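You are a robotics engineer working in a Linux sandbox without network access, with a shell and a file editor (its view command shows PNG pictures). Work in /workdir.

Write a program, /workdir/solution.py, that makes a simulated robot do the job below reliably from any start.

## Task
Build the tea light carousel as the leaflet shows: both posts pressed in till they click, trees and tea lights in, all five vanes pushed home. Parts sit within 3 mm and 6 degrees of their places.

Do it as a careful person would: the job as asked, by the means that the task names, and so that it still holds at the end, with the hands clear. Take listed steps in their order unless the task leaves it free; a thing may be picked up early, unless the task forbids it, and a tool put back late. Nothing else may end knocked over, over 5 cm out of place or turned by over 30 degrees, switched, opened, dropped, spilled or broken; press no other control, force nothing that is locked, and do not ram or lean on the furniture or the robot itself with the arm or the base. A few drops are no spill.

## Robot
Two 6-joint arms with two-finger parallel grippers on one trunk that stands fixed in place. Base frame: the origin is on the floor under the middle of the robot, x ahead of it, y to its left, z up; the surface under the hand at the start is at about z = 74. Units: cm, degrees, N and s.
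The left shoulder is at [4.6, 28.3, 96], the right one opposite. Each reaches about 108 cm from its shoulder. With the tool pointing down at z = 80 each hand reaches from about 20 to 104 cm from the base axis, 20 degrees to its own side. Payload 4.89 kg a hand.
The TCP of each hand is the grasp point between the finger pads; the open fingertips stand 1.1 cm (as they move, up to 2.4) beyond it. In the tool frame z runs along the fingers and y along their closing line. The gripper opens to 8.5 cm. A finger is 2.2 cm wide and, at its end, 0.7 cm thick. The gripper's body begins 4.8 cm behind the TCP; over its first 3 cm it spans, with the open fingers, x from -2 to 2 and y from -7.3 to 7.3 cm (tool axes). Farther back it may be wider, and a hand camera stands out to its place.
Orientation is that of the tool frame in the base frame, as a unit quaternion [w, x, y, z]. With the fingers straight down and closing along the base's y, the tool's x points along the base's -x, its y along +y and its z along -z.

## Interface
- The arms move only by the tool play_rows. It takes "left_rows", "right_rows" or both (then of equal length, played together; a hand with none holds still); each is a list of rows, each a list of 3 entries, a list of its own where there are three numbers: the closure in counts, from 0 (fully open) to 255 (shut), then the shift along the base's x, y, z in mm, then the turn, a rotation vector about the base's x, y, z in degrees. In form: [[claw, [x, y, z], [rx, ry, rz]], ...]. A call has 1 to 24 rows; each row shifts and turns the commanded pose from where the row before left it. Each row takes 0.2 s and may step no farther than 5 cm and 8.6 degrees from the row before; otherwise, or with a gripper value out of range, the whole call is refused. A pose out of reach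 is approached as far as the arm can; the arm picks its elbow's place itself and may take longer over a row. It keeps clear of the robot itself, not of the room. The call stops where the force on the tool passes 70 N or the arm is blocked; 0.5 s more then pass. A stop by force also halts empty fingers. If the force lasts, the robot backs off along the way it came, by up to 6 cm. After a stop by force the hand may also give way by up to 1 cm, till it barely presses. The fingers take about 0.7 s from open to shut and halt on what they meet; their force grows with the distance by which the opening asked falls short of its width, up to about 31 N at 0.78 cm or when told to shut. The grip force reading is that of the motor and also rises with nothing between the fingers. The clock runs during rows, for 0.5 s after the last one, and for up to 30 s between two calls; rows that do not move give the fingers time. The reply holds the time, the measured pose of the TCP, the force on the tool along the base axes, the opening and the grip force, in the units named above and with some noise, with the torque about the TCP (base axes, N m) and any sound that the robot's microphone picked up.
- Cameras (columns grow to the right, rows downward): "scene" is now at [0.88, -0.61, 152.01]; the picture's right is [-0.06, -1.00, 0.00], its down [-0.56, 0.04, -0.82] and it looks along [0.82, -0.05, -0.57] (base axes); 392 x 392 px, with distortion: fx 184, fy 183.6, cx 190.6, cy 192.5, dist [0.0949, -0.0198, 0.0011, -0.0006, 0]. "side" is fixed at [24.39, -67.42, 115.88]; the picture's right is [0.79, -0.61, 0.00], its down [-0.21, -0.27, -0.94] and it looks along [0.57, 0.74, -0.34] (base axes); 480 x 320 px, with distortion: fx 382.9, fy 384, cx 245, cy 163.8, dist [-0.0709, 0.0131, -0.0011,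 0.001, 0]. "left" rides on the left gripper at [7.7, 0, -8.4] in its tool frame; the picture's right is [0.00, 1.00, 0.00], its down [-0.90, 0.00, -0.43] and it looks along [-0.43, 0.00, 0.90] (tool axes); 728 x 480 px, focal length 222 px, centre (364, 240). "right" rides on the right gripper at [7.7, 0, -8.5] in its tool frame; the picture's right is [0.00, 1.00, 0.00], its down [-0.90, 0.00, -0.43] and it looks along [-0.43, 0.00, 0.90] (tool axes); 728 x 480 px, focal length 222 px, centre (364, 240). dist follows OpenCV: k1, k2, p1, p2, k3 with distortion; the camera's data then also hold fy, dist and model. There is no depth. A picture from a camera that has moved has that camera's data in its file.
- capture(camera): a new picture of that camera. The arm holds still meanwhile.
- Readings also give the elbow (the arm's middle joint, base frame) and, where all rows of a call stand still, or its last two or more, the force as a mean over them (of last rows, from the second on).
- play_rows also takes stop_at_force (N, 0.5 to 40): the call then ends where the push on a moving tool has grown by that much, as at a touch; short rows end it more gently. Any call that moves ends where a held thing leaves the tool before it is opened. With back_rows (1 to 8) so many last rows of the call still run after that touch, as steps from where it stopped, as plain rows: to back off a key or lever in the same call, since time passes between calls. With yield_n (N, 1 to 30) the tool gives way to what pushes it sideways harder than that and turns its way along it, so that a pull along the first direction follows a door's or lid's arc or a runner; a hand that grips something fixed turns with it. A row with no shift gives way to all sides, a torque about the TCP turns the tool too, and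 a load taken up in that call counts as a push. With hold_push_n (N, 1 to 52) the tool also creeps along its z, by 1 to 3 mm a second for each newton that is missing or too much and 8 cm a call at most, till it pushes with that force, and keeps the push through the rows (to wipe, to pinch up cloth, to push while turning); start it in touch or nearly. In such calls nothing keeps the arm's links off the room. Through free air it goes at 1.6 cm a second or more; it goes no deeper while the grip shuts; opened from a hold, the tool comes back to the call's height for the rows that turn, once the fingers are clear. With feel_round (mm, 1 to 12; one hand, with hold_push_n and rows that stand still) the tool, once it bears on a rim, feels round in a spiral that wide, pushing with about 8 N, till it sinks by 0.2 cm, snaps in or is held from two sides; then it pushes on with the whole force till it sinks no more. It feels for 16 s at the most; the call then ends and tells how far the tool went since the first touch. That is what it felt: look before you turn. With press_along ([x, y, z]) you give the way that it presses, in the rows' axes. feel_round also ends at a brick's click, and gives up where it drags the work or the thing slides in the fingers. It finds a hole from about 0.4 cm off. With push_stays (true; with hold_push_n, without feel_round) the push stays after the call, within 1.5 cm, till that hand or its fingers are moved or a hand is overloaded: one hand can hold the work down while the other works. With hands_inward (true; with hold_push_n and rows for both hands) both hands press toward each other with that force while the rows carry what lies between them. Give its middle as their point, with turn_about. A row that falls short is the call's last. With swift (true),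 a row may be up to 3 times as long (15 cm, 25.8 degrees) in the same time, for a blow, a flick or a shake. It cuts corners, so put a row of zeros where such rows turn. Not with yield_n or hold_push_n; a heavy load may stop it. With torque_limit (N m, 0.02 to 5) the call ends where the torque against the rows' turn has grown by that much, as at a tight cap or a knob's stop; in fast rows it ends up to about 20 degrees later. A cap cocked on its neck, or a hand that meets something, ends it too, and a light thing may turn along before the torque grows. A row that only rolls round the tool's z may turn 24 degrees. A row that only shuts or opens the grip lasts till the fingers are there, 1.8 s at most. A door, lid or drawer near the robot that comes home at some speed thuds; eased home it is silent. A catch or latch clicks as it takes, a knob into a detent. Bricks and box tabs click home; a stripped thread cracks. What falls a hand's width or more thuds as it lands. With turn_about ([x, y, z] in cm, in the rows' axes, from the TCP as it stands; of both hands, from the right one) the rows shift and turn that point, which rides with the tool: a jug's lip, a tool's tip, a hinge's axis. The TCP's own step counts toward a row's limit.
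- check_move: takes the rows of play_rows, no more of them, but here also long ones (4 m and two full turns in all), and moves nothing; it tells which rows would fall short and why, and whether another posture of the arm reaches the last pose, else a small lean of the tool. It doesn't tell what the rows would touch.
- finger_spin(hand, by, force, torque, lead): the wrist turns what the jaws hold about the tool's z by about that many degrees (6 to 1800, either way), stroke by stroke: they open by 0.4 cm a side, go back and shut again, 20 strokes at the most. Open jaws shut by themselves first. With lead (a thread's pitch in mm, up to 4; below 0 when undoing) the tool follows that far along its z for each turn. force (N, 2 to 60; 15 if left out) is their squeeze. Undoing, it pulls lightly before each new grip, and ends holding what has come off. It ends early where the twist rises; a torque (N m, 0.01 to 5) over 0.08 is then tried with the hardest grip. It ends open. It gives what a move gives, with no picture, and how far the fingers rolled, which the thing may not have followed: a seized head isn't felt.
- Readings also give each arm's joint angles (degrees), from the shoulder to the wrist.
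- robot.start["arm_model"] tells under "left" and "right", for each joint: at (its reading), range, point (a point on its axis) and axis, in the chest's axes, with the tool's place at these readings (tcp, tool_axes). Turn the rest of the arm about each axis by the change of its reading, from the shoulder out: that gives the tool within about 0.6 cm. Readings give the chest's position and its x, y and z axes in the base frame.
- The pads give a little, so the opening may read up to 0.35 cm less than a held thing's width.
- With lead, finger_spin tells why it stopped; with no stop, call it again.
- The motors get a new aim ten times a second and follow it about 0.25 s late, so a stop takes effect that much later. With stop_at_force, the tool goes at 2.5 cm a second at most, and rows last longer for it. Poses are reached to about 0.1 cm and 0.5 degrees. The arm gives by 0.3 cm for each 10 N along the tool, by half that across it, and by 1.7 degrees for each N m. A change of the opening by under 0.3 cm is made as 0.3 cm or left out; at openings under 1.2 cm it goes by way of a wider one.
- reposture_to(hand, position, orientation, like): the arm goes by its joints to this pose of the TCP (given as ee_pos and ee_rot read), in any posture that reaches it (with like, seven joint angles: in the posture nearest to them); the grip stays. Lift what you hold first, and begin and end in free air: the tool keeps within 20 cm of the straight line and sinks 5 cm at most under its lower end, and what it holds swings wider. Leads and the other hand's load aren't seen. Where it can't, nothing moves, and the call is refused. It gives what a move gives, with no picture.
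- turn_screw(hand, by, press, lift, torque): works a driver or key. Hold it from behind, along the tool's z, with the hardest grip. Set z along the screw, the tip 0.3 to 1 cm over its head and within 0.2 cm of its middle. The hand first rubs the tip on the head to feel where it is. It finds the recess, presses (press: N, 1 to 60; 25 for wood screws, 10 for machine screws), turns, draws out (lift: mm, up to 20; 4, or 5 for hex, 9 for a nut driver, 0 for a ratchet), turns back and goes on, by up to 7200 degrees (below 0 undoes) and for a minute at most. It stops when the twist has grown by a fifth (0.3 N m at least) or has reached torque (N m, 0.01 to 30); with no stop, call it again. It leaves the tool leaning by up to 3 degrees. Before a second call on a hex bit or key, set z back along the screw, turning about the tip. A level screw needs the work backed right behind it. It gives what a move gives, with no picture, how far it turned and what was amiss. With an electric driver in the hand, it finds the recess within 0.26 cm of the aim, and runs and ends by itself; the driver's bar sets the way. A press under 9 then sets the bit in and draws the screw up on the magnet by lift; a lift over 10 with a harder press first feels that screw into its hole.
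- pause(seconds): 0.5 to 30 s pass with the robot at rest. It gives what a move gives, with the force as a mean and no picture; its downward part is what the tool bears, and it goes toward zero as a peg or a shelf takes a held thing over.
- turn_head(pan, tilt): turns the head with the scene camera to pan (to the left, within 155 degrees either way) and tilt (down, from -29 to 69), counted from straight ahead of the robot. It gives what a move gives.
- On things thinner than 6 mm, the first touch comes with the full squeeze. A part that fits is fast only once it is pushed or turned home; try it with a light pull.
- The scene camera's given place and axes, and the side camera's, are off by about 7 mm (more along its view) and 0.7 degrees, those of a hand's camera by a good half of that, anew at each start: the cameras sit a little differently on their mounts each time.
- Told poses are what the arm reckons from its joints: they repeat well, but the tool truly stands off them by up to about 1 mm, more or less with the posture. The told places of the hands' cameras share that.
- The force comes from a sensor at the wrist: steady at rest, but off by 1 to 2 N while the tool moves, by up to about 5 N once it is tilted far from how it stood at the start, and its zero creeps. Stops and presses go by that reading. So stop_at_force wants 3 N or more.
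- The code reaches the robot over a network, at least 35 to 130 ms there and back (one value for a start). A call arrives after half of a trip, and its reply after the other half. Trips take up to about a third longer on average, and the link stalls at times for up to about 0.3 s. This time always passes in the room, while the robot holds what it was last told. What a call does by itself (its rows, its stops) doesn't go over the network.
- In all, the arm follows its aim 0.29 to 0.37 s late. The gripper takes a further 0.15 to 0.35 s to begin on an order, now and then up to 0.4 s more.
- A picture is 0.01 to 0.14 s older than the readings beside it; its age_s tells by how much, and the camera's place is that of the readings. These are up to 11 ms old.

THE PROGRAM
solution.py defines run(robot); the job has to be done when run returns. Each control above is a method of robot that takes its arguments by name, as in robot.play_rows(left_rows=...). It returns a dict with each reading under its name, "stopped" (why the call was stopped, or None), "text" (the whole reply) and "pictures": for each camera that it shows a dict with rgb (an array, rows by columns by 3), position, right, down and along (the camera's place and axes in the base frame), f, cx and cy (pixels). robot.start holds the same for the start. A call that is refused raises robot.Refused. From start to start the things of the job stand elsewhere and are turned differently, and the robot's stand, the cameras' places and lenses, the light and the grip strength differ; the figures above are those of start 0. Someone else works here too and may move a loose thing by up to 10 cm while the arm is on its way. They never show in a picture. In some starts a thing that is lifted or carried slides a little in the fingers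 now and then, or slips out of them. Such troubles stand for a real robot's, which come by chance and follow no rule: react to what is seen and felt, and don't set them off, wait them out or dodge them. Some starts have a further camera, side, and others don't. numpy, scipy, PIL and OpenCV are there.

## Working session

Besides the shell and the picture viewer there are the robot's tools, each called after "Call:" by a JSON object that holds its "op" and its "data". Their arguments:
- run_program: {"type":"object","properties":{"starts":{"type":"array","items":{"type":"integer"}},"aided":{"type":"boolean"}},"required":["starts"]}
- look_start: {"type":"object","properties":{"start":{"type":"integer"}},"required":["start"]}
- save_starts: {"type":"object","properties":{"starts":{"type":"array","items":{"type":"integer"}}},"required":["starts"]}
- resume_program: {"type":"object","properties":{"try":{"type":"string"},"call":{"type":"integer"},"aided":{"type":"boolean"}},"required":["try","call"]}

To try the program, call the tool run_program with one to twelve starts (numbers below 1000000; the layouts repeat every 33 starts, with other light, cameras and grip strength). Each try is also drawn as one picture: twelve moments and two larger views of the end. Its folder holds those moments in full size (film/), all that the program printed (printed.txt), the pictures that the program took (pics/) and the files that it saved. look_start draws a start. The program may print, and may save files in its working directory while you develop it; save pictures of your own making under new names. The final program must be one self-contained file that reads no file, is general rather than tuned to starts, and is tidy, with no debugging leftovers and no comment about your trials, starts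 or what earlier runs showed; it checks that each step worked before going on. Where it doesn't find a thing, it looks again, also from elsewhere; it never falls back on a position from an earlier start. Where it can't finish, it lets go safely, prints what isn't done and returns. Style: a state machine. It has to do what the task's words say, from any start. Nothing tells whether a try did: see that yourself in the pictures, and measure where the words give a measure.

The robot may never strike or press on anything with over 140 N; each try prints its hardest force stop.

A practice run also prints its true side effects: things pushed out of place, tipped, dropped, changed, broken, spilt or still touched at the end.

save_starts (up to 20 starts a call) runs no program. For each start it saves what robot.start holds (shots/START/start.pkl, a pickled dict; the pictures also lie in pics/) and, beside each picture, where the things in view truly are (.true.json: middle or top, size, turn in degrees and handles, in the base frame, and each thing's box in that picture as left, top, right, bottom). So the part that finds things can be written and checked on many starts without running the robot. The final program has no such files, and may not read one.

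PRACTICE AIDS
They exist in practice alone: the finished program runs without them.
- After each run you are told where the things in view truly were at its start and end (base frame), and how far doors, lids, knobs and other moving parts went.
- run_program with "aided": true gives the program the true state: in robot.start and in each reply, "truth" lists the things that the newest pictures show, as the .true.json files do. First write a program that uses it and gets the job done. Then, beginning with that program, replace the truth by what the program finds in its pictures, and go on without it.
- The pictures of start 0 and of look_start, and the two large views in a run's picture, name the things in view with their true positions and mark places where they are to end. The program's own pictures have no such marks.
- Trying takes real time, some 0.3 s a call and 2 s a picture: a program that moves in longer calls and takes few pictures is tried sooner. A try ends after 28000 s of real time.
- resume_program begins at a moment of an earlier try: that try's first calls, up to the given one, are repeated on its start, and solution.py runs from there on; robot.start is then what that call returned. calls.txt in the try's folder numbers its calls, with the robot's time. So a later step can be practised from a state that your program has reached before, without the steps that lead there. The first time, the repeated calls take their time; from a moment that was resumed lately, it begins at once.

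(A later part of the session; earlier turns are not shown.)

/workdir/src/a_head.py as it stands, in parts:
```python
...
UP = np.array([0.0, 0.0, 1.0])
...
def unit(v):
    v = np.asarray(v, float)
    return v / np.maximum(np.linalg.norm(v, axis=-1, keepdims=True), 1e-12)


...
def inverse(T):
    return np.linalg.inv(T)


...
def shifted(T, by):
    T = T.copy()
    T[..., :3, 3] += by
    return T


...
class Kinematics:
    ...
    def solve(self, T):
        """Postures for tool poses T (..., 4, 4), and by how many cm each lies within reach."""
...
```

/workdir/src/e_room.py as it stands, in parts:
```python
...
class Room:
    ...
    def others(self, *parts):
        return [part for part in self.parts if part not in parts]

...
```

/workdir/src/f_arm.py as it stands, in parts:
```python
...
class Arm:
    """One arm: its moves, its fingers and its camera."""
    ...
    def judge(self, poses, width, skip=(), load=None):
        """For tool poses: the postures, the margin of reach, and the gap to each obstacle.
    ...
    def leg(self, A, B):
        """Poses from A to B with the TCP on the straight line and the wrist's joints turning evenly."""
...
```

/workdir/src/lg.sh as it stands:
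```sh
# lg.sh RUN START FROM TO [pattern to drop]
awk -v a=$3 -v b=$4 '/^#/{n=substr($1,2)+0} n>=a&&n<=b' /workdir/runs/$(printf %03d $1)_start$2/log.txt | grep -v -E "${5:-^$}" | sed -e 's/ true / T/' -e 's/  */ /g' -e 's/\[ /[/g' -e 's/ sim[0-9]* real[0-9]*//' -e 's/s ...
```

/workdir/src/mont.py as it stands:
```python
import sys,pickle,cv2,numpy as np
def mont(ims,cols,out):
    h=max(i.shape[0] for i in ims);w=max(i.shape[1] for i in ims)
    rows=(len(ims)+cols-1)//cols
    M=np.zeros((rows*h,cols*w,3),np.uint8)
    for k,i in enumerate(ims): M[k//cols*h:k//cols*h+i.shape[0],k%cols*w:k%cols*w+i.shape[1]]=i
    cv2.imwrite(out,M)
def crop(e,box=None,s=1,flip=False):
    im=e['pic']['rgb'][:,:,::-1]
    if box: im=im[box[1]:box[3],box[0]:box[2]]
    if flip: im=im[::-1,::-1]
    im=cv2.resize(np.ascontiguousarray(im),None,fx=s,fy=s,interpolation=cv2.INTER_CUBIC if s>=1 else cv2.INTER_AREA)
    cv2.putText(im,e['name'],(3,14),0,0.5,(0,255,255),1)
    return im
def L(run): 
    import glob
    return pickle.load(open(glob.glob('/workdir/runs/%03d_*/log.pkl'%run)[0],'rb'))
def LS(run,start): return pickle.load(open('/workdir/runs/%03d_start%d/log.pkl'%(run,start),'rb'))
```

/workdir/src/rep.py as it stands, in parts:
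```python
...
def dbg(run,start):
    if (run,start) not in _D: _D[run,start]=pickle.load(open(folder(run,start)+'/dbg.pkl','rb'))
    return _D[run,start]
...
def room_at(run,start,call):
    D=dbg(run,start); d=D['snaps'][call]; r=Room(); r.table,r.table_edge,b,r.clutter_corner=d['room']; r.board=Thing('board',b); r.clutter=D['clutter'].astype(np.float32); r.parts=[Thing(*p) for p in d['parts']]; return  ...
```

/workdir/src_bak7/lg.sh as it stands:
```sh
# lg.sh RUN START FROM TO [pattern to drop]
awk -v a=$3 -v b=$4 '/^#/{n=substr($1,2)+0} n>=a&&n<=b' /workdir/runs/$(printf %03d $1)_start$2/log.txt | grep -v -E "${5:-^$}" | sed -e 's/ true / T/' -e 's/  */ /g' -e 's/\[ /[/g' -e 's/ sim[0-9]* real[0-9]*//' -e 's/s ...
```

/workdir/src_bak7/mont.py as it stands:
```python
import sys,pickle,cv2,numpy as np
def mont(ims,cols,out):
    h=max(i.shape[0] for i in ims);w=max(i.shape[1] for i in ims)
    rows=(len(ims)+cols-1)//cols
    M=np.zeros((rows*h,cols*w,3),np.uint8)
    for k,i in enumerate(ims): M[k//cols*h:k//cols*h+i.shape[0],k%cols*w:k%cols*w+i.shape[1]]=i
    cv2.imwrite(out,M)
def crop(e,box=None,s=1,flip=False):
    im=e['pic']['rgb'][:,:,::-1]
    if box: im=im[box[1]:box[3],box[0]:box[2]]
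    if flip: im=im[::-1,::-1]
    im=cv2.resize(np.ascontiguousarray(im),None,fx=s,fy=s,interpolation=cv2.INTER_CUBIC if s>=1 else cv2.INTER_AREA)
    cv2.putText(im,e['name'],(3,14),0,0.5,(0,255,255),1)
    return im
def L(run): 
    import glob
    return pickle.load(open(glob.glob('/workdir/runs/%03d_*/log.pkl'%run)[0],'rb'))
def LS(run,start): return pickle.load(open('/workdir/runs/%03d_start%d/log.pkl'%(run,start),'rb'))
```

```bash
cd /workdir/src; tail -c +29001 h_job.py
```

```text
 self.setbacks + 1
        self.record = max(self.record, fitted)
        return State.CHOOSE

    def press_on_top(self):
        start, arm = self.get_ready(self.pushes_on(self.seat)).tool, self.arm
        arm.clicked = False
        for force in (20.0, 30.0, 40.0):
            if not arm.clicked:
                arm.feel(shifted(start, -6.0 * UP), 0.25, force)
        arm.slide(start)
        if not arm.clicked:
            print("the post took a full push without a click")
        self.seat.pushes += 1
        return State.CHECK

    def push_home(self):
        seat, balls = self.seat, gripper_balls(0)
        start = self.get_ready(self.pushes_on(seat)).tool
        arm, goal = self.arm, shifted(start, -4.6 * seat.way_out)
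        poses = line(arm.aim, goal, 0.1)
        gaps = np.array([seat.part.clearance(carry(pose, balls[:, :3]), balls[:, 3]).min() for pose in poses])
        arm.slide(poses[np.argmax(gaps < 0.4)], 0.4)
        rest = arm.force
        arm.probe(goal, 0.08, rest)
        rise = seat.goal[:3, :3] @ (0, 0.6, 0.4)    # a sagging vane jams in its slot till its tip is raised
        arm.play(line(arm.aim, shifted(arm.aim, rise + 0.04 * seat.way_out), 0.12), still=2)
        arm.probe(shifted(goal, rise), 0.08, rest)
        arm.play(line(arm.aim, shifted(arm.aim, 0.7 * seat.way_out), 0.08))
        arm.arrive(line(arm.aim, start, 0.5) + line(start, shifted(start, APPROACH * UP), 1.0))
        return State.GAUGE

    def gauge(self):
        self.gauge_vanes()
        return State.FINISH if all(seat.home for seat in self.seats) else State.CHOOSE

    # ----------------------------------------------------------------------- the end, and setbacks

    def inspect(self):
        views = self.arm.look(carry(self.base.part.pose, circle(4.0, 2.5, 4)), 24.0, skip=[self.base.part], slant=55.0)
        if not self.locate(self.base, views):
            return State.SURVEY
        for seat in self.seats:
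            if seat.part and seat.kind == "turntable":
                self.locate(seat, views)
            elif seat.part and seat.kind in ("tree", "light") and not self.sits_home(seat, views)[0]:
                self.verify(seat)
        if self.hub.part:
            self.gauge_vanes()
        if not all(seat.part for seat in self.seats):
            return State.SURVEY
        return State.FINISH if all(seat.home for seat in self.seats) else State.CHOOSE

    def recover(self):
        arm = self.arm
        if not self.calibrated:
            return State.FIND_BOARD if self.setbacks < MAX_SETBACKS else State.FINISH
        if arm.held and self.seat.part is arm.held:
            return State.RELEASE
        if arm.held:
            grasps = HOLDS[self.part.kind].spins @ inverse(arm.in_hand)
            places = [place for place in resting_places(self.room, self.part) if np.isfinite(delivery_strain(arm, self.part, grasps, place)).any()]
            if not places:
                return State.FINISH
            self.seat, self.misses = places[(self.setbacks - 1) % len(places)], 0
            return State.TRANSPORT
        if self.setbacks >= MAX_SETBACKS:
            return State.FINISH
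        return State.INSPECT if self.seats[2].part and self.setbacks == 1 else State.SURVEY

    def after_drop(self):
        part, seat = self.part, self.seat
        part.pose = self.arm.pose @ self.arm.in_hand
        self.let_go()
        if seat.bearer and seat.misfit(part.pose)[0] < seat.depth + HOVER + 0.5:
            return State.CHECK
        self.forget(part)
        return State.RECOVER

    def finish(self):
        undone = [seat.kind for seat in self.seats[1:] if not seat.home]
        print("not fitted: " + ", ".join(undone) if undone else "the carousel is built")
        arm = self.arm
        if arm.held:
            middle = carry(arm.aim @ arm.in_hand, arm.held.centre)
            for spot in roomy_spots(self.room, arm.held):
                if arm.travel(shifted(arm.aim, spot + 12 * UP - middle)):
                    break
            arm.feel(shifted(arm.aim, -25 * UP), 0.3, 4.0)
            self.let_go()
        arm.park()
        return State.DONE


def run(robot):
    Job(robot).run()
```

```bash
cd /workdir/src; cat b_shapes.py; cat z_debug.py; cat rep.py
```

```text
# --------------------------------------------------------------------------- shapes

OUTLINE, CREASE, HOLE, PAINT = range(4)
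WOOD, WHITE, RED, GREEN, YELLOW, BROWN, BLUE, DULL, UNSEEN = range(9)


class Shape:
    """A rigid thing: edges that a camera can find, solids that hide them, and blocks to keep clear of.

    Each edge sample holds its point, tangent, the normals of its two faces, the way out of the
    material, and its kind.
    """

    def __init__(self, spacing, is_round=False):
        self.spacing, self.is_round = spacing, is_round
        self.edges = np.zeros((0, 16))
        self.cones = []
        self.lathes = []
        self.prisms = []
        self.blocks = np.zeros((0, 7))
        self.reach = 0.0

    def add(self, points, tangents, normal_a, normal_b, outward, kind):
        columns = np.broadcast_arrays(points, unit(tangents), normal_a, normal_b, unit(outward))
        self.edges = np.vstack([self.edges, np.hstack(columns + (np.full((len(points), 1), kind),))])
        self.reach = max(self.reach, 2 * np.linalg.norm(points, axis=1).max())

    def ring(self, centre, radius, normal_a, normal_b, kind):
        """A level circle; the normals are given as (radial, up)."""
        phi = np.linspace(0, 2 * np.pi, max(24, int(2 * np.pi * radius / self.spacing)), endpoint=False)
        out = np.stack([np.cos(phi), np.sin(phi), 0 * phi], 1)
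        a, b = (n[0] * out + n[1] * UP for n in (normal_a, normal_b))
        self.add(np.asarray(centre) + radius * out, np.cross(UP, out), a, b, -out if kind == HOLE else a + b, kind)
        return self

    def hole(self, centre, radius, facing=1):
        return self.ring(centre, radius, (0, facing), (0, facing), HOLE)

    def line(self, a, b, normal_a, normal_b, outward, kind):
        a, b = np.asarray(a, float), np.asarray(b, float)
        count = max(1, int(round(np.linalg.norm(b - a) / self.spacing)))
        self.add(a + np.outer((np.arange(count) + 0.5) / count, b - a), b - a, normal_a, normal_b, outward, kind)
        return self

    def lathe(self, profile, at=(0.0, 0.0), creases=(), plain=()):
        """A turned solid with the given (radius, height) profile, listed from the bottom up."""
        profile = np.array([(0, profile[0][1])] + list(profile) + [(0, profile[-1][1])], float)
        steps = np.diff(profile, axis=0)
        normals = unit(np.stack([steps[:, 1], -steps[:, 0]], 1))
        for i, (radius, z) in enumerate(profile[1:-1]):
            convex = steps[i, 0] * steps[i + 1, 1] - steps[i, 1] * steps[i + 1, 0] > 0
            if radius > 0.1 and i not in plain and (convex or i in creases):
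                self.ring((*at, z), radius, normals[i], normals[i + 1], CREASE if i in creases else OUTLINE)
        for a, b, normal in zip(profile[:-1], profile[1:], normals):
            if b[1] - a[1] > 0.15:
                count = max(1, int(round(np.linalg.norm(b - a) / self.spacing)))
                for s in (np.arange(count) + 0.5) / count:
                    self.cones.append((*at, *(a + s * (b - a)), *normal))
        self.lathes.append((np.array(at), profile[1:-1, 1] + 1e-6 * np.arange(len(profile) - 2), profile[1:-1, 0]))
        self.reach = max(self.reach, 2 * (np.linalg.norm(profile, axis=1).max() + np.linalg.norm(at)))
        return self

    def prism(self, corners, bottom, top, top_kind=OUTLINE):
        """An upright solid over a polygon that is listed counter-clockwise."""
        corners = np.array(corners, float)
        for a, b in zip(corners, np.roll(corners, -1, 0)):
            side = unit([b[1] - a[1], a[0] - b[0], 0])
            self.line((*a, top), (*b, top), side, UP, side + UP, top_kind)
            self.line((*a, bottom), (*b, bottom), side, -UP, side - UP, OUTLINE)
        self.prisms.append((corners, bottom, top))
        return self

    def block(self, bottom, top, radius=0.0, half=(0.0, 0.0), at=(0.0, 0.0)):
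        """An upright box with rounded corners; with no half sizes, a cylinder."""
        self.blocks = np.vstack([self.blocks, [*at, (bottom + top) / 2, *half, (top - bottom) / 2, radius]])
        return self

    def distance(self, points):
        """Signed distance of points from the blocks."""
        gap = np.abs(points[..., None, :] - self.blocks[:, :3]) - self.blocks[:, 3:6]
        side = np.hypot(np.maximum(gap[..., 0], 0), np.maximum(gap[..., 1], 0)) - self.blocks[:, 6]
        side += np.minimum(np.maximum(gap[..., 0], gap[..., 1]), 0)
        outside = np.hypot(np.maximum(side, 0), np.maximum(gap[..., 2], 0))
        return (outside + np.minimum(np.maximum(side, gap[..., 2]), 0)).min(-1)

    @cached_property
    def balls(self):
        """Balls (x, y, z, radius) that together stand for the blocks."""
        balls = []
        for x, y, z, hx, hy, hz, radius in self.blocks:
            r = min(max(radius, min(hx, hy)), hz, 1.0)
            spans = [np.linspace(-h, h, 1 + int(np.ceil(2 * h / 0.9))) for h in np.maximum([hx + radius - r, hy + radius - r, hz - r], 0)]
            if radius > r:
                phi = np.linspace(0, 2 * np.pi, int(6 * radius) + 4, endpoint=False)
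                spots = [(k * (radius - r) * np.cos(a), k * (radius - r) * np.sin(a)) for a in phi for k in (1, 0.5)[:1 + (radius > 2.2)]]
            else:
                spots = [(a, b) for a in spans[0] for b in spans[1]]
            balls += [(x + a, y + b, z + c, r) for a, b in spots for c in spans[2]]
        return np.array(balls)

    def contains(self, points, skin=0.03):
        x, y, z = np.moveaxis(points, -1, 0)
        inside = np.zeros(x.shape, bool)
        for at, heights, radii in self.lathes:
            level = (z > heights[0] + skin) & (z < heights[-1] - skin)
            inside[level] |= np.hypot(x[level] - at[0], y[level] - at[1]) < np.interp(z[level], heights, radii) - skin
        for corners, bottom, top in self.prisms:
            level = (z > bottom + skin) & (z < top - skin)
            u, v = x[level], y[level]
            odd = np.zeros(u.shape, bool)
            for a, b in zip(corners, np.roll(corners, -1, 0)):
                if a[1] != b[1]:
                    odd ^= ((a[1] > v) != (b[1] > v)) & (u < a[0] + (v - a[1]) * (b[0] - a[0]) / (b[1] - a[1]))
            inside[level] |= odd
        return inside

    def seen_from(self, eye):
        """Points, tangents, outward directions and kinds of the edges in sight of eye."""
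        e = self.edges
        sight = unit(eye - e[:, :3])
        a, b, kind = np.sum(e[:, 6:9] * sight, 1), np.sum(e[:, 9:12] * sight, 1), e[:, 15]
        contour = (a > 0) != (b > 0)
        keep = np.where(kind >= HOLE, a > np.where(kind == HOLE, 0.42, 0.08), contour | ((kind == CREASE) & (np.minimum(a, b) > 0)))
        found = [np.column_stack([e[:, :6], e[:, 12:15], np.where(contour & (kind == CREASE), OUTLINE, kind)])[keep]]
        if self.cones:
            x, y, radius, z, n_out, n_up = np.array(self.cones).T
            cosine = (radius - n_up * (eye[2] - z) / n_out) / np.maximum(np.hypot(eye[0] - x, eye[1] - y), 1e-6)
            for sign in (-1, 1):
                phi = np.arctan2(eye[1] - y, eye[0] - x) + sign * np.arccos(np.clip(cosine, -1, 1))
                c, s = np.cos(phi), np.sin(phi)
                found.append(np.column_stack([x + radius * c, y + radius * s, z, -n_up * c, -n_up * s, n_out,
                                              n_out * c, n_out * s, n_up, 0 * z + OUTLINE])[np.abs(cosine) < 0.95])
        found = np.vstack(found)
        steps = 0.12 * 1.12 ** np.arange(44)
        rays = found[:, None, :3] + steps[steps < self.reach, None] * unit(eye - found[:, :3])[:, None]
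        found = found[~self.contains(rays).any(1)]
        return found[:, :3], found[:, 3:6], found[:, 6:9], found[:, 9].astype(int)


# Sizes of the kit, in cm. A part's origin lies on its axis, at its lowest point unless noted.
MAT_HALF = np.array([16.0, 36.0])
BOARD_RIM = 1.0            # bare wood round the mat
MAT_RISE = 0.87            # the board's mat above the table
RACK_RISE = 1.35           # the brown racks above the mat
BASE_RISE = 2.0            # the base's top above the mat
POST_SPAN, CUP_SPAN, TREE_SPAN = 7.2, 6.9, 2.9
BEARING_TOP, CUP_RIM = 1.0, 0.4
PIN, DISC, BOSS = 0.9, 0.77, 2.27
TREE_PEG, POST_PEG, POST_SHOULDER, POST_LENGTH = 0.7, 1.2, 12.2, 13.4
BRIDGE_THICKNESS = 1.0
SPINDLE_LENGTH, SPINDLE_FOOT = 15.0, 1.81
HUB_RADIUS, HUB_HEIGHT, HUB_BORE = 2.6, 2.0, 1.3
SLOT_HEIGHT, SLOT_SLANT, SLOT_DEPTH = 1.0, 30.0, 1.33
VANE_LENGTH, TAB = 8.2, 1.45
VANE_SAG = frame(turn([0, 2.2, -3.0]), (0, 0.04, 0.03))    # how a vane hangs in the play of its slot


def base_shape():
    """Origin in the middle of the top face; x runs through the cups and y through the post holes."""
    shape = Shape(0.08).lathe([(0.89, 0), (0.89, BEARING_TOP)], creases=(1,)).hole((0, 0, BEARING_TOP), 0.3)
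    shape.block(-BASE_RISE, 0, 9.3).block(0, BEARING_TOP, 0.9)
    for sign in (-1, 1):
        shape.spacing = 0.08
        shape.hole((0, sign * POST_SPAN, 0), 0.485)
        shape.spacing = 0.4
        shape.lathe([(2.09, 0), (2.09, CUP_RIM)], at=(sign * CUP_SPAN, 0)).block(0, CUP_RIM, 2.1, at=(sign * CUP_SPAN, 0))
    return shape


def turntable_shape():
    """Origin in the middle of the disc's underside; x runs through the trees' holes."""
    shape = Shape(0.2).lathe([(0.25, -PIN), (0.25, 0), (4.19, 0), (4.19, DISC - 0.06), (4.13, DISC)], plain=(0,))
    shape.spacing = 0.1
    shape.lathe([(1.075, DISC), (1.075, BOSS)], creases=(0, 1)).hole((0, 0, BOSS), 0.5)
    shape.hole((TREE_SPAN, 0, DISC), 0.385).hole((-TREE_SPAN, 0, DISC), 0.385)
    return shape.block(-PIN, 0, 0.25).block(0, DISC, 4.2).block(DISC, BOSS, 1.08)


def tree_shape():
    shape = Shape(0.1, True).lathe([(0.35, 0), (0.35, TREE_PEG), (1.08, TREE_PEG), (1.08, 1.63), (0.82, 1.92), (0.95, 2.07),
                                    (0.78, 3.0), (0.62, 3.25), (0.67, 3.4), (0.56, 3.95), (0.03, 5.19)])
    return shape.block(0, TREE_PEG, 0.35).block(TREE_PEG, 2.4, 1.08).block(2.4, 4.0, 0.85).block(4.0, 5.2, 0.5)


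def light_shape():
    """The cup mirrors its surroundings, so only its rim and the wax are looked for."""
    shape = Shape(0.12, True).ring((0, 0, 1.5), 1.9, (0, 1), (0, 1), PAINT)
    return shape.block(0, 1.55, 1.9).block(1.55, 2.2, 0.1)


def post_shape():
    shape = Shape(0.15, True).lathe([(0.35, 0), (0.45, 0.12), (0.45, POST_PEG), (0.87, POST_PEG), (0.87, 2.05), (0.6, 2.5),
                                     (0.69, 2.8), (0.69, 11.2), (0.6, 11.4), (0.78, 11.9), (0.78, POST_SHOULDER),
                                     (0.47, POST_SHOULDER), (0.47, 13.1), (0.3, POST_LENGTH)])
    return shape.block(0, POST_LENGTH, 0.47).block(POST_PEG, 2.4, 0.88).block(2.4, POST_SHOULDER, 0.76)


def bridge_shape():
    """x runs along the bar."""
    shape = Shape(0.2).prism([(-8.7, -1.3), (8.7, -1.3), (8.7, 1.3), (-8.7, 1.3)], 0, BRIDGE_THICKNESS)
    shape.spacing = 0.08
    for x, radius in ((-POST_SPAN, 0.5), (0, 0.58), (POST_SPAN, 0.5)):
        shape.hole((x, 0, BRIDGE_THICKNESS), radius)
    return shape.block(0, BRIDGE_THICKNESS, half=(8.7, 1.3))


def spindle_shape():
    top = SPINDLE_LENGTH
    return Shape(0.15, True).lathe([(0.38, 0), (0.48, 0.12), (0.48, top - 0.12), (0.38, top)]).block(0, top, 0.5)


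END_FOR_END = frame(turn([180, 0, 0]), SPINDLE_LENGTH * UP)


def slot_frame(index):
    """A slot's mouth in the hub's frame: x points outward and z is the normal of the vane that it takes."""
    return yawed(72 * index) @ frame(turn([SLOT_SLANT, 0, 0]), (HUB_RADIUS, 0, SLOT_HEIGHT))


def hub_shape():
    r, h = HUB_RADIUS, HUB_HEIGHT
    shape = Shape(0.16).lathe([(r - 0.09, 0), (r, 0.09), (r, h - 0.09), (r - 0.09, h)]).block(0, h, r)
    corners = np.array([(-0.62, -0.16), (0.62, -0.16), (0.62, 0.16), (-0.62, 0.16)])
    for index in range(5):
        slot = slot_frame(index)
        for a, b in zip(corners, np.roll(corners, -1, 0)):
            count = int(np.linalg.norm(b - a) / 0.07)
            flat = a + np.outer((np.arange(count) + 0.5) / count, b - a)
            points = carry(slot, np.column_stack([0 * flat[:, 0], flat]))
            points -= np.outer(r - np.sqrt(2 * r * r - np.sum(points[:, :2] ** 2, 1)), slot[:3, 0])
            normal = unit(points * [1, 1, 0])
            inward = slot[:3, :3] @ [0, a[1] - b[1], b[0] - a[0]]
            shape.add(points, np.gradient(points, axis=0), normal, normal, inward, HOLE)
    return shape


def vane_shape():
    """Origin in the middle of the tab's end; x runs along the blade."""
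    half = [(0, 0.47), (0.2, 0.6), (TAB, 0.6), (TAB, 0.93), (TAB + 0.25, 1.18), (4.47, 1.8), (7.95, 1.79), (VANE_LENGTH, 1.59)]
    shape = Shape(0.12).prism([(x, -y) for x, y in half] + half[::-1], -0.15, 0.15)
    shape.line((6.6, -1.5, 0.15), (6.6, 1.5, 0.15), UP, UP, (1, 0, 0), PAINT)
    shape.block(-0.15, 0.15, half=(0.75, 0.6), at=(0.75, 0)).block(-0.15, 0.15, half=(0.75, 1.4), at=(2.2, 0))
    return shape.block(-0.15, 0.15, half=(2.62, 1.8), at=(5.58, 0))


SHAPES = {"board": Shape(1.0).block(-MAT_RISE, 0, half=MAT_HALF + BOARD_RIM),
          "base": base_shape(), "turntable": turntable_shape(), "tree": tree_shape(), "light": light_shape(),
          "post": post_shape(), "bridge": bridge_shape(), "spindle": spindle_shape(), "hub": hub_shape(),
          "vane": vane_shape()}


# --------------------------------------------------------------------------- the gripper

PAD_HALF = 1.1


def fingertip(width):
    """How far the fingertips stand beyond the TCP."""
    return np.sqrt(5.75 ** 2 - (width / 2 - 0.57) ** 2) - 3.32


def gripper_bars(width):
    """One half of the gripper as bars: two (y, z) ends, half the width along x and half the thickness."""
    y, tip = width / 2, fingertip(width)
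    knuckle = (5.4 + 0.1 * width, -6.1 - 0.3 * width)
    return [((y + 0.37, tip), (y + 0.37, tip - 3.8), PAD_HALF, 0.37),
            ((y + 0.55, tip - 1.0), (y + 1.15, tip - 4.6), 1.0, 0.45),
            ((y + 0.3, tip - 4.5), (y + 3.1, tip - 5.2), 1.0, 0.65),
            ((y + 0.9, tip - 3.9), (1.32, -7.75), 1.9, 0.65),
            ((y + 2.4, tip - 4.5), knuckle, 1.4, 0.75),
            ((1.3, -5.1), (1.3, -9.0), 1.8, 1.3)]


def gripper_balls(width):
    """Balls (x, y, z, radius) in the tool frame that stand for the hand with its camera; the pads' corners come first."""
    balls = [(x, side * (width / 2 + y), fingertip(width), 0) for x in (-PAD_HALF, PAD_HALF) for y in (0, 0.72) for side in (-1, 1)]
    for a, b, half, thick in gripper_bars(width):
        a, b = np.array(a), np.array(b)
        a = a + unit(b - a) * min(thick, 0.6)
        for s in np.linspace(0, 1, 1 + int(np.linalg.norm(b - a) / (1.9 * thick))):
            y, z = a + s * (b - a)
            for x in np.linspace(-1, 1, 2 + (half > 2.2 * thick)) * (half - 0.8 * thick):
                balls += [(x, y, z, thick), (x, -y, z, thick)]
    balls += [(0, 0, z, 4.0) for z in (-11.0, -13.5, -16.0, -18.5)] + [(0, 0, -21.0, 4.3), (0, 0, -24.5, 5.2)]
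    balls += [(0, y, -8.6, 2.0) for y in (-3.8, 3.8)] + [(5.4, 0, -11.0, 1.4), (-4.0, 0, -11.5, 1.2)]
    balls += [(8.25 + 0.9 * x, y, -9.55 + 0.43 * x, 1.55) for x in (-1.0, 1.0) for y in (-1.0, 1.0)]
    return np.array(balls)


def behind_gripper(eye, points, width, margin=0.12):
    """Which points the gripper hides from eye, all in the tool frame."""
    hidden = np.zeros(len(points), bool)
    for a, b, half, thick in gripper_bars(width):
        for side in (-1, 1):
            a3, b3 = np.array([0, side * a[0], a[1]]), np.array([0, side * b[0], b[1]])
            along = unit(b3 - a3)
            axes = np.array([[1, 0, 0], np.cross(along, [1, 0, 0]), along])
            size = np.array([half, thick, np.linalg.norm(b3 - a3) / 2]) + margin
            start, way = axes @ (eye - (a3 + b3) / 2), (points - eye) @ axes.T + 1e-9
            enter, leave = (-np.sign(way) * size - start) / way, (np.sign(way) * size - start) / way
            hidden |= enter.max(1) < np.minimum(leave.min(1), 1)
    return hidden



# ---- development wrapper
import pickle, time, os, traceback
np.set_printoptions(suppress=True, linewidth=200, precision=2)
RESUME = None
STOP = 5
LOG = open('log.txt', 'w'); DBG = dict(n=0, truth=[], views=[], fits=[], t0=time.time(), sim=0)
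def note(*a): print(*a, file=LOG, flush=True)
class Spy:
    def __init__(s, r): s.r = r; s.Refused = r.Refused; s.start = r.start
    def play_rows(s, **k):
        o = s.r.play_rows(**k); DBG['n'] += 1; DBG['sim'] = o['time']; h = 'left' if 'left_rows' in k else 'right'
        ex = [l for l in o['text'].split('\n') if not l.startswith(('time', 'left', 'right', 'chest', 'head'))]
        if o['stopped'] or ex or DBG.get('v'): note('    #%d' % DBG['n'], h[0], len(k[h + '_rows']), o[h + '_ee_pos'], o.get(h + '_mean force', o[h + '_force']), 'w', o[h + '_width'], (o['stopped'] or '')[:60], ' | '.join(ex)[:100] if not o['stopped'] else '')
        return o
    def capture(s, **k):
        o = s.r.capture(**k); DBG['n'] += 1; DBG['truth'] = o.get('truth') or []; return o
_pic = Arm.picture
def _picture(s):
    v = _pic(s); v.n = DBG['n']; v.hand = s.hand; cv2.imwrite('v%03d.png' % v.n, v.rgb[:, :, ::-1].astype(np.uint8)); return v
Arm.picture = _picture
_play = Arm.play
def _p(s, poses, still=0, touch=None):
    poses = list(poses); q0 = s.kinematics.solve(s.aim)[0]; r = _play(s, poses, still, touch)
    if poses and r and not touch and DBG['state'] not in ('PRESS',):
        d, a = apart(poses[-1], s.pose)
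        if d > 0.3 or a > 1.5:
            q, m = s.kinematics.solve(np.array(poses)); note('    #%d OFF %.2f %.1f' % (DBG['n'], d, a), len(poses), 'from', q0.round(), 'want', poses[-1][:3, 3], q[-1].round(), 'm%.1f' % m.min(), 'got', s.pose[:3, 3], s.kinematics.solve(s.pose)[0].round(), s.reading[s.hand + '_joint angles'], [l for l in s.reading['text'].split('\n') if 'allow' in l or 'short' in l])
    return r
Arm.play = _p
def true_of(kind, p):
    c = [t for t in DBG['truth'] if kind in t['name'].split()[-1]]
    if not c: return ''
    t = min(c, key=lambda t: np.linalg.norm(p - t['centre'])); return 'true %s t%s y%s' % (np.array(t['centre']), t.get('tilt'), t.get('yaw'))
def plain(sh): return [(m.kind, m.pose.copy()) for m in sh.members] if isinstance(sh, Group) else [(next(k for k in SHAPES if SHAPES[k] is sh), np.eye(4))]
_fit = fit; _settle = settle; _best = best_fit; depth = [0]
def rec(tag, sh, guess, views, others, res, prior=None):
    if depth[0] or not views: return
    m = plain(sh); th = Thing(m[0][0], res[0] @ m[0][1]); g = Thing(m[0][0], guess @ m[0][1])
    DBG['fits'].append(dict(tag=tag, state=DBG['state'], members=m, guess=guess, prior=prior, pose=res[0], support=res[1], others=[(o.kind, o.pose.copy()) for o in others], views=[(v.n, v.hand, v.tool, v.eye.mount.copy(), v.width, v.f, v.centre, v.eye.cast) for v in views], truth=DBG['truth']))
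    note('   f%d %s %s%s v%s s%.2f %s t%.1f y%.0f d%s r%.1f' % (len(DBG['fits']) - 1, tag, th.kind, '+%d' % (len(m) - 1) if len(m) > 1 else '', [v.n for v in views], res[1], th.middle, th.tilt, heading(th.pose[:3, 0]), th.middle - g.middle, apart(th.pose, g.pose)[1]), true_of(th.kind, th.middle))
def nested(f, *a):
    depth[0] += 1
    try: return f(*a)
    finally: depth[0] -= 1
def fit(sh, guess, views, prior, sigmas=FINE, others=(), start=None):
    r = nested(_fit, sh, guess, views, prior, sigmas, others, start)
    if start is None: rec('fit', sh, guess, views, others, r, prior)
    return r
_weigh = Job.weigh_up_grip
def _w(s, v):
    a = s.arm.in_hand; _weigh(s, v); d = apart(a @ frame(None, s.part.centre), s.arm.in_hand @ frame(None, s.part.centre))
    if d[0] > 0.2 or d[1] > 3: note('   SLIP %.2f %.1f' % d, s.part.middle, 't%.1f' % s.part.tilt, true_of(s.part.kind, s.part.middle))
Job.weigh_up_grip = _w
def best_fit(sh, guesses, views, prior, sigmas, others):
    r = nested(_best, sh, guesses, views, prior, sigmas, others); rec('best', sh, min(guesses, key=lambda g: apart(g, r[0])[1]), views, others, r, prior); return r
def settle(kind, rough, views, others):
    r = nested(_settle, kind, rough, views, others)
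    if DBG['state'] != 'IDENTIFY' or r[1] > 0.4: rec('settle', SHAPES[kind], rough, views, others, r)
    return r
def snapshot(j):
    P = j.room.parts; r = j.room
    return dict(room=(r.table, r.table_edge, r.board.pose, r.clutter_corner), parts=[(p.kind, p.pose.copy()) for p in P], seats=[(P.index(s.part) if s.part in P else None, s.home) for s in j.seats], arms=[(a.eye.mount, a.eye.cast, a.claw, a.aim) for a in j.arms], arm=j.arms.index(j.arm))
def restore(j, folder, call):
    D = pickle.load(open('/workdir/runs/%s/dbg.pkl' % folder, 'rb')); d = D['snaps'][call]; r = j.room
    r.table, r.table_edge, b, r.clutter_corner = d['room']; r.board = Thing('board', b); r.clutter = D['clutter'].astype(np.float32); r.parts = [Thing(k, frame(Rotation.from_matrix(T[:3, :3]).as_matrix(), T[:3, 3])) for k, T in d['parts']]
    for s, (i, h) in zip(j.seats, d['seats']): s.part = None if i is None else r.parts[i]; s.home = h
    for a, x in zip(j.arms, d['arms']): a.eye.mount, a.eye.cast, a.claw, a.aim = x
    j.record = len(j.base.load())
    j.arm = j.arms[d['arm']]; j.calibrated = True; DBG['n'] = call
def run(robot):
    spy = Spy(robot); state = State.FIND_BOARD; snaps = {}
    resumed = robot.start.get('time', 9) > 1
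    if resumed:
        spy.start = dict(pickle.load(open('/workdir/runs/%s/dbg.pkl' % RESUME[0], 'rb'))['start'], **robot.start); spy.start.update({k: v for k, v in robot.pause(seconds=0.5).items()})
    j = Job(spy)
    if resumed: restore(j, *RESUME); DBG['n'] += 1; state = State.CHOOSE
    try:
        while state is not State.DONE:
            DBG['state'] = state.name; DBG['v'] = state.name in ('INSERT', 'PRESS', 'TURN_HUB', 'PRESS_ON_TOP', 'PUSH_HOME')
            if state is State.CHOOSE: snaps[DBG['n']] = snapshot(j)
            note('#%d %s sim%.0f real%.0f' % (DBG['n'], state.name, DBG['sim'], time.time() - DBG['t0']))
            n = j.setbacks; last = state; state = j.step(state)
            if j.setbacks > n: note('  !!! SETBACK in', last.name, j.setbacks)
            if last is State.CHOOSE and j.plan: note('   plan', j.arm.hand, j.part.kind, j.part.middle, '->', j.seat.goal[:3, 3], 'cost %.1f pitch %.0f' % (j.plan.cost, angle_between(j.plan.grasp[:3, 2], -UP)))
            if last is State.ALIGN and state is State.INSERT: note('   target', j.tool_at(j.seat.depth)[:3, 3], 'way', j.seat.way_out)
            if last is State.INSERT and state is State.ALIGN: note('  !!! MISS', j.part.kind); print('miss', j.part.kind, end='; ')
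            if j.setbacks > STOP or time.time() - DBG['t0'] > 4200: print('too long'); break
    except Exception:
        print(traceback.format_exc()[-700:]); note(traceback.format_exc())
    print('calls %d sim %.0f real %.0f' % (DBG['n'], DBG['sim'], time.time() - DBG['t0']))
    pickle.dump(dict(snaps=snaps, fits=DBG['fits'], clutter=j.room.clutter.astype(np.float16), start={k: v for k, v in spy.start.items() if k != 'pictures'}), open('dbg.pkl', 'wb'))
exec(open('/workdir/src/dev.py').read())
def folder(run,start): return '/workdir/runs/%03d_start%d'%(run,start)
_D={}
def dbg(run,start):
    if (run,start) not in _D: _D[run,start]=pickle.load(open(folder(run,start)+'/dbg.pkl','rb'))
    return _D[run,start]
def mkview(run,start,t):
    n,hand,tool,mount,width,f,centre,cast=t
    fs=glob.glob(folder(run,start)+'/v%03d.png'%n)
    v=View.__new__(View); v.eye=Eye(); v.eye.mount=mount; v.eye.cast=cast; v.tool,v.width,v.f,v.centre=tool,width,f,centre
    v.rgb=cv2.imread(fs[0])[:,:,::-1].astype(np.float32); v.n=n; return v
def getfit(run,start,i):
    f=dict(dbg(run,start)['fits'][i]); f['V']=[mkview(run,start,t) for t in f['views']]
    f['O']=[Thing(*o) for o in f['others']]; f['shape']=Group([Thing(*m) for m in f['members']]); return f
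def tile(ims,cols):
    while len(ims)%cols: ims.append(ims[0]*0)
    return np.vstack([np.hstack(ims[i:i+cols]) for i in range(0,len(ims),cols)])
def show(run,start,ids,out='/workdir/v/o.png',size=(420,340),cols=3,scale=None):
    ims=[]
    for i in ids:
        f=getfit(run,start,i)
        for v in f['V']: ims.append(overlay(v,[(f['shape'],f['pose'])],scale=scale,size=size,name='f%d v%d'%(i,v.n)))
    cv2.imwrite(out,tile(ims,min(cols,len(ims))))
if __name__=='__main__' and len(sys.argv)>3 and sys.argv[0].endswith('rep.py'): show(int(sys.argv[1]),int(sys.argv[2]),list(map(int,sys.argv[3:])))
def survey_at(run,start,lo,hi):
    D=dbg(run,start); T={t[0]:t for f in D['fits'] for t in f['views'] if lo<=t[0]<=hi}
    return [mkview(run,start,T[n]) for n in sorted(T)]
def room_at(run,start,call):
    D=dbg(run,start); d=D['snaps'][call]; r=Room(); r.table,r.table_edge,b,r.clutter_corner=d['room']; r.board=Thing('board',b); r.clutter=D['clutter'].astype(np.float32); r.parts=[Thing(*p) for p in d['parts']]; return r
```

```bash
cd /workdir/src; bash lg.sh 45 8 195 240 '^$' 220 | head -80; echo ------; ls /workdir/runs/045_start8 | head; ls /workdir/runs/045_start8/*.pkl 2>/dev/null | wc -l
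```

```text
#197 CHECK  f90 best base v[199, 201] s0.82 [83.9 0.07 76.27] t0.7 y-1 d[-0.03 0.04 0.01] r0.1 T[83.9 0. 76.4] t0 y-90.0
 f91 best turntable+1 v[199, 201] s0.77 [83.91 0.03 78.47] t0.2 y91 d[0.06 -0.05 0.01] r1.1 T[83.9 0. 78.6] t0 y-88.0
 f92 fit tree v[199, 201] s0.74 [83.96 -2.85 80.43] t0.3 y91 d[0. 0.02 -0.02] r0.1 T[84. -2.9 80.5] t0 y-138.0
 f93 settle tree v[199, 201] s0.74 [83.96 -2.85 80.42] t0.4 y91 d[0. 0.03 -0.02] r0.2 T[84. -2.9 80.5] t0 y-138.0
#201 CHOOSE  plan left tree [95.06 35.26 77.17] -> [83.86 2.94 77.86] cost 1.4 pitch 30
#201 AIM  f94 best base v[203, 205] s0.84 [83.84 0.04 76.21] t0.7 y-1 d[-0.06 -0.02 -0.05] r0.2 T[83.9 0. 76.4] t0 y-90.0
 f95 best turntable+1 v[203, 205] s0.78 [83.84 0.04 78.46] t0.3 y91 d[-0.02 0.03 0.04] r0.5 T[83.9 0. 78.6] t0 y-88.0
#205 FIND  f96 settle tree v[208, 210] s0.79 [94.86 35.55 77.32] t1.0 y96 d[-0.2 0.29 0.15] r4.4 T[94.9 35.5 77.5] t0 y58.0
#210 PICK  f97 fit tree v[213] s0.81 [94.81 35.49 77.27] t0.5 y96 d[-0.05 -0.06 -0.05] r0.6 T[94.9 35.5 77.5] t0 y58.0
 f98 fit tree v[208, 210, 213] s0.77 [94.81 35.55 77.34] t0.7 y96 d[-0.04 0. 0.02] r0.4 T[94.9 35.5 77.5] t0 y58.0
 f99 fit tree v[217] s0.78 [94.66 35.46 79.81] t1.3 y96 d[-0.02 -0.13 0.02] r0.8 T[94.7 35.4 80. ] t2 y57.0
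#217 TRANSPORT  !!! SETBACK in TRANSPORT 1
#217 RECOVER #217 TRANSPORT  !!! SETBACK in TRANSPORT 2
#217 RECOVER #217 TRANSPORT  !!! SETBACK in TRANSPORT 3
#217 RECOVER #217 TRANSPORT  !!! SETBACK in TRANSPORT 4
#217 RECOVER #217 TRANSPORT  !!! SETBACK in TRANSPORT 5
#217 RECOVER #217 TRANSPORT  !!! SETBACK in TRANSPORT 6
------
calls.txt
dbg.pkl
film
film.png
log.txt
pics
printed.txt
solution.py
v004.png
v007.png
1
```

```bash
cd /workdir/src; cat dev.py | head -30; cat > t_route.py <<'E'
exec(open('/workdir/src/rep.py').read().split("if __name__")[0]+"\n"+"def room_at"+open('/workdir/src/rep.py').read().split("def room_at")[1])
np.set_printoptions(suppress=True, linewidth=200, precision=2)
D=dbg(45,8); room=room_at(45,8,201)
class R: start=D['start']
arm=Arm(R,'left',room)
f=D['fits'][99]; tool=f['views'][0][2]; w=f['views'][0][4]
pose=f['pose']@f['members'][0][1]
part=min([p for p in room.parts if p.kind=='tree'],key=lambda p:np.linalg.norm(p.middle-pose[:3,3]))
part.pose=pose; arm.aim=tool; arm.held=part; arm.in_hand=inverse(tool)@pose
print(tool, w, arm.kinematics.solve(tool))
q,reach,g=arm.judge(np.array([tool]),w,(part,),(part.shape,arm.in_hand))
print(reach,g.T,[p.kind for p in room.others(part)])
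home = unit((arm.kinematics.shoulder - tool[:3, 3]) * [1, 1, 0])
for rise,back in ((2, 0), (4, 0), (8, 0), (14, 0), (21, 0), (4, 4), (9, 7), (16, 10), (23, 12), (1, 8), (4, 16), (0, 24)):
    P=arm.leg(tool,shifted(tool,rise*UP+back*home)); q,reach,g=arm.judge(P,w,(part,),(part.shape,arm.in_hand))
    print(rise,back,'reach',reach.min().round(2),'gaps',g.min(1)[g.min(1)<3], np.flatnonzero(g.min(1)<3))
E
python3 t_route.py
```

```text
import sys,pickle,glob,time,os
from scipy.optimize import least_squares
sys.path.insert(0,'/workdir/src')
from mont import L,mont
def build(*names):
    return ''.join(open('/workdir/src/%s.py'%n).read() for n in names)
exec(build(*[n for n in ('a_head','b_shapes','c_view','d_find','e_room','f_arm','g_plan','h_job') if os.path.exists('/workdir/src/%s.py'%n)]))
def overlay(view,items,scale=4,size=None,centre=None,name=''):
    """items: (shape,pose)"""
    P=[];K=[];W=[]
    for sh,T in items:
        p,_,_,k=sh.seen_from(carry(inverse(T),view.pose[:3,3])); P.append(view.project(carry(T,p)));K.append(k);W.append(carry(T,p))
    P=np.vstack(P);K=np.hstack(K)
    ok=(P[:,0]>0)&(P[:,0]<728)&(P[:,1]>0)&(P[:,1]<480)
    if not ok.any(): ok[:]=True
    lo,hi=P[ok].min(0)-10,P[ok].max(0)+10
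    c=(lo+hi)/2 if centre is None else np.array(centre)
    if size is None: size=(int((hi-lo)[0]*scale),int((hi-lo)[1]*scale))
    elif scale is None: scale=min(size[0]/(hi-lo)[0],size[1]/(hi-lo)[1])
    M=np.array([[scale,0,size[0]/2-scale*c[0]],[0,scale,size[1]/2-scale*c[1]]])
    im=cv2.warpAffine(np.ascontiguousarray(view.rgb[:,:,::-1].astype(np.uint8)),M,size,flags=cv2.INTER_CUBIC)
    vis=view.shows(np.vstack(W))
    for p,k,o in zip(P@M[:,:2].T+M[:,2],K,vis):
        if np.abs(p).max()<1e4: cv2.circle(im,(int(p[0]*16),int(p[1]*16)),14,[(255,0,255),(0,255,0),(0,255,255),(255,255,0)][k] if o else (128,128,128),-1,cv2.LINE_AA,4)
    cv2.putText(im,name,(3,14),0,0.5,(0,255,255),1)
    return im
def nudge(T,x): return frame(turn(x[3:6])@T[:3,:3],T[:3,3]+x[:3])
def shapefit(make,x0,views,sigmas=(4,3,2,1.5,1,0.7,0.7),prior=None,setup=None,verbose=True):
    """make(x)->list of (shape,pose); generic numeric fit by closest-edge distance"""
    x=np.array(x0,float); prior=np.ones(len(x)) if prior is None else np.array(prior,float)
[[-0.26  0.95  0.16 94.49]
 [ 0.83  0.31 -0.47 36.13]
 [-0.5   0.01 -0.87 80.72]
 [ 0.    0.    0.    1.  ]] 2.16 (array([ 12.8 ,  28.3 , -22.61,   3.76, -29.57,  84.01]), np.float64(7.819079102589541))
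[7.82] [[3.3  2.93 4.   2.43 4.   4.   4.   4.   4.   4.   4.   4.   4.   4.   4.   4.   4.   0.96 4.  ]] ['base', 'turntable', 'bridge', 'hub', 'vane', 'vane', 'vane', 'vane', 'vane', 'tree', 'light', 'light', 'post', 'post', 'spindle']
2 0 reach 7.65 gaps [0.97] [17]
4 0 reach 7.44 gaps [0.97] [17]
8 0 reach 6.84 gaps [0.97] [17]
14 0 reach 5.56 gaps [0.97] [17]
21 0 reach 3.51 gaps [0.97] [17]
4 4 reach 8.44 gaps [0.28] [17]
9 7 reach 8.35 gaps [0.27] [17]
16 10 reach 8.28 gaps [0.31] [17]
23 12 reach 8.21 gaps [0.31] [17]
1 8 reach 8.7 gaps [1.87 2.54 0.24] [ 1  3 17]
4 16 reach 8.74 gaps [2.31 2.66 0.23] [ 1  3 17]
0 24 reach 8.82 gaps [1.38 2.43 0.23] [ 1  3 17]
```

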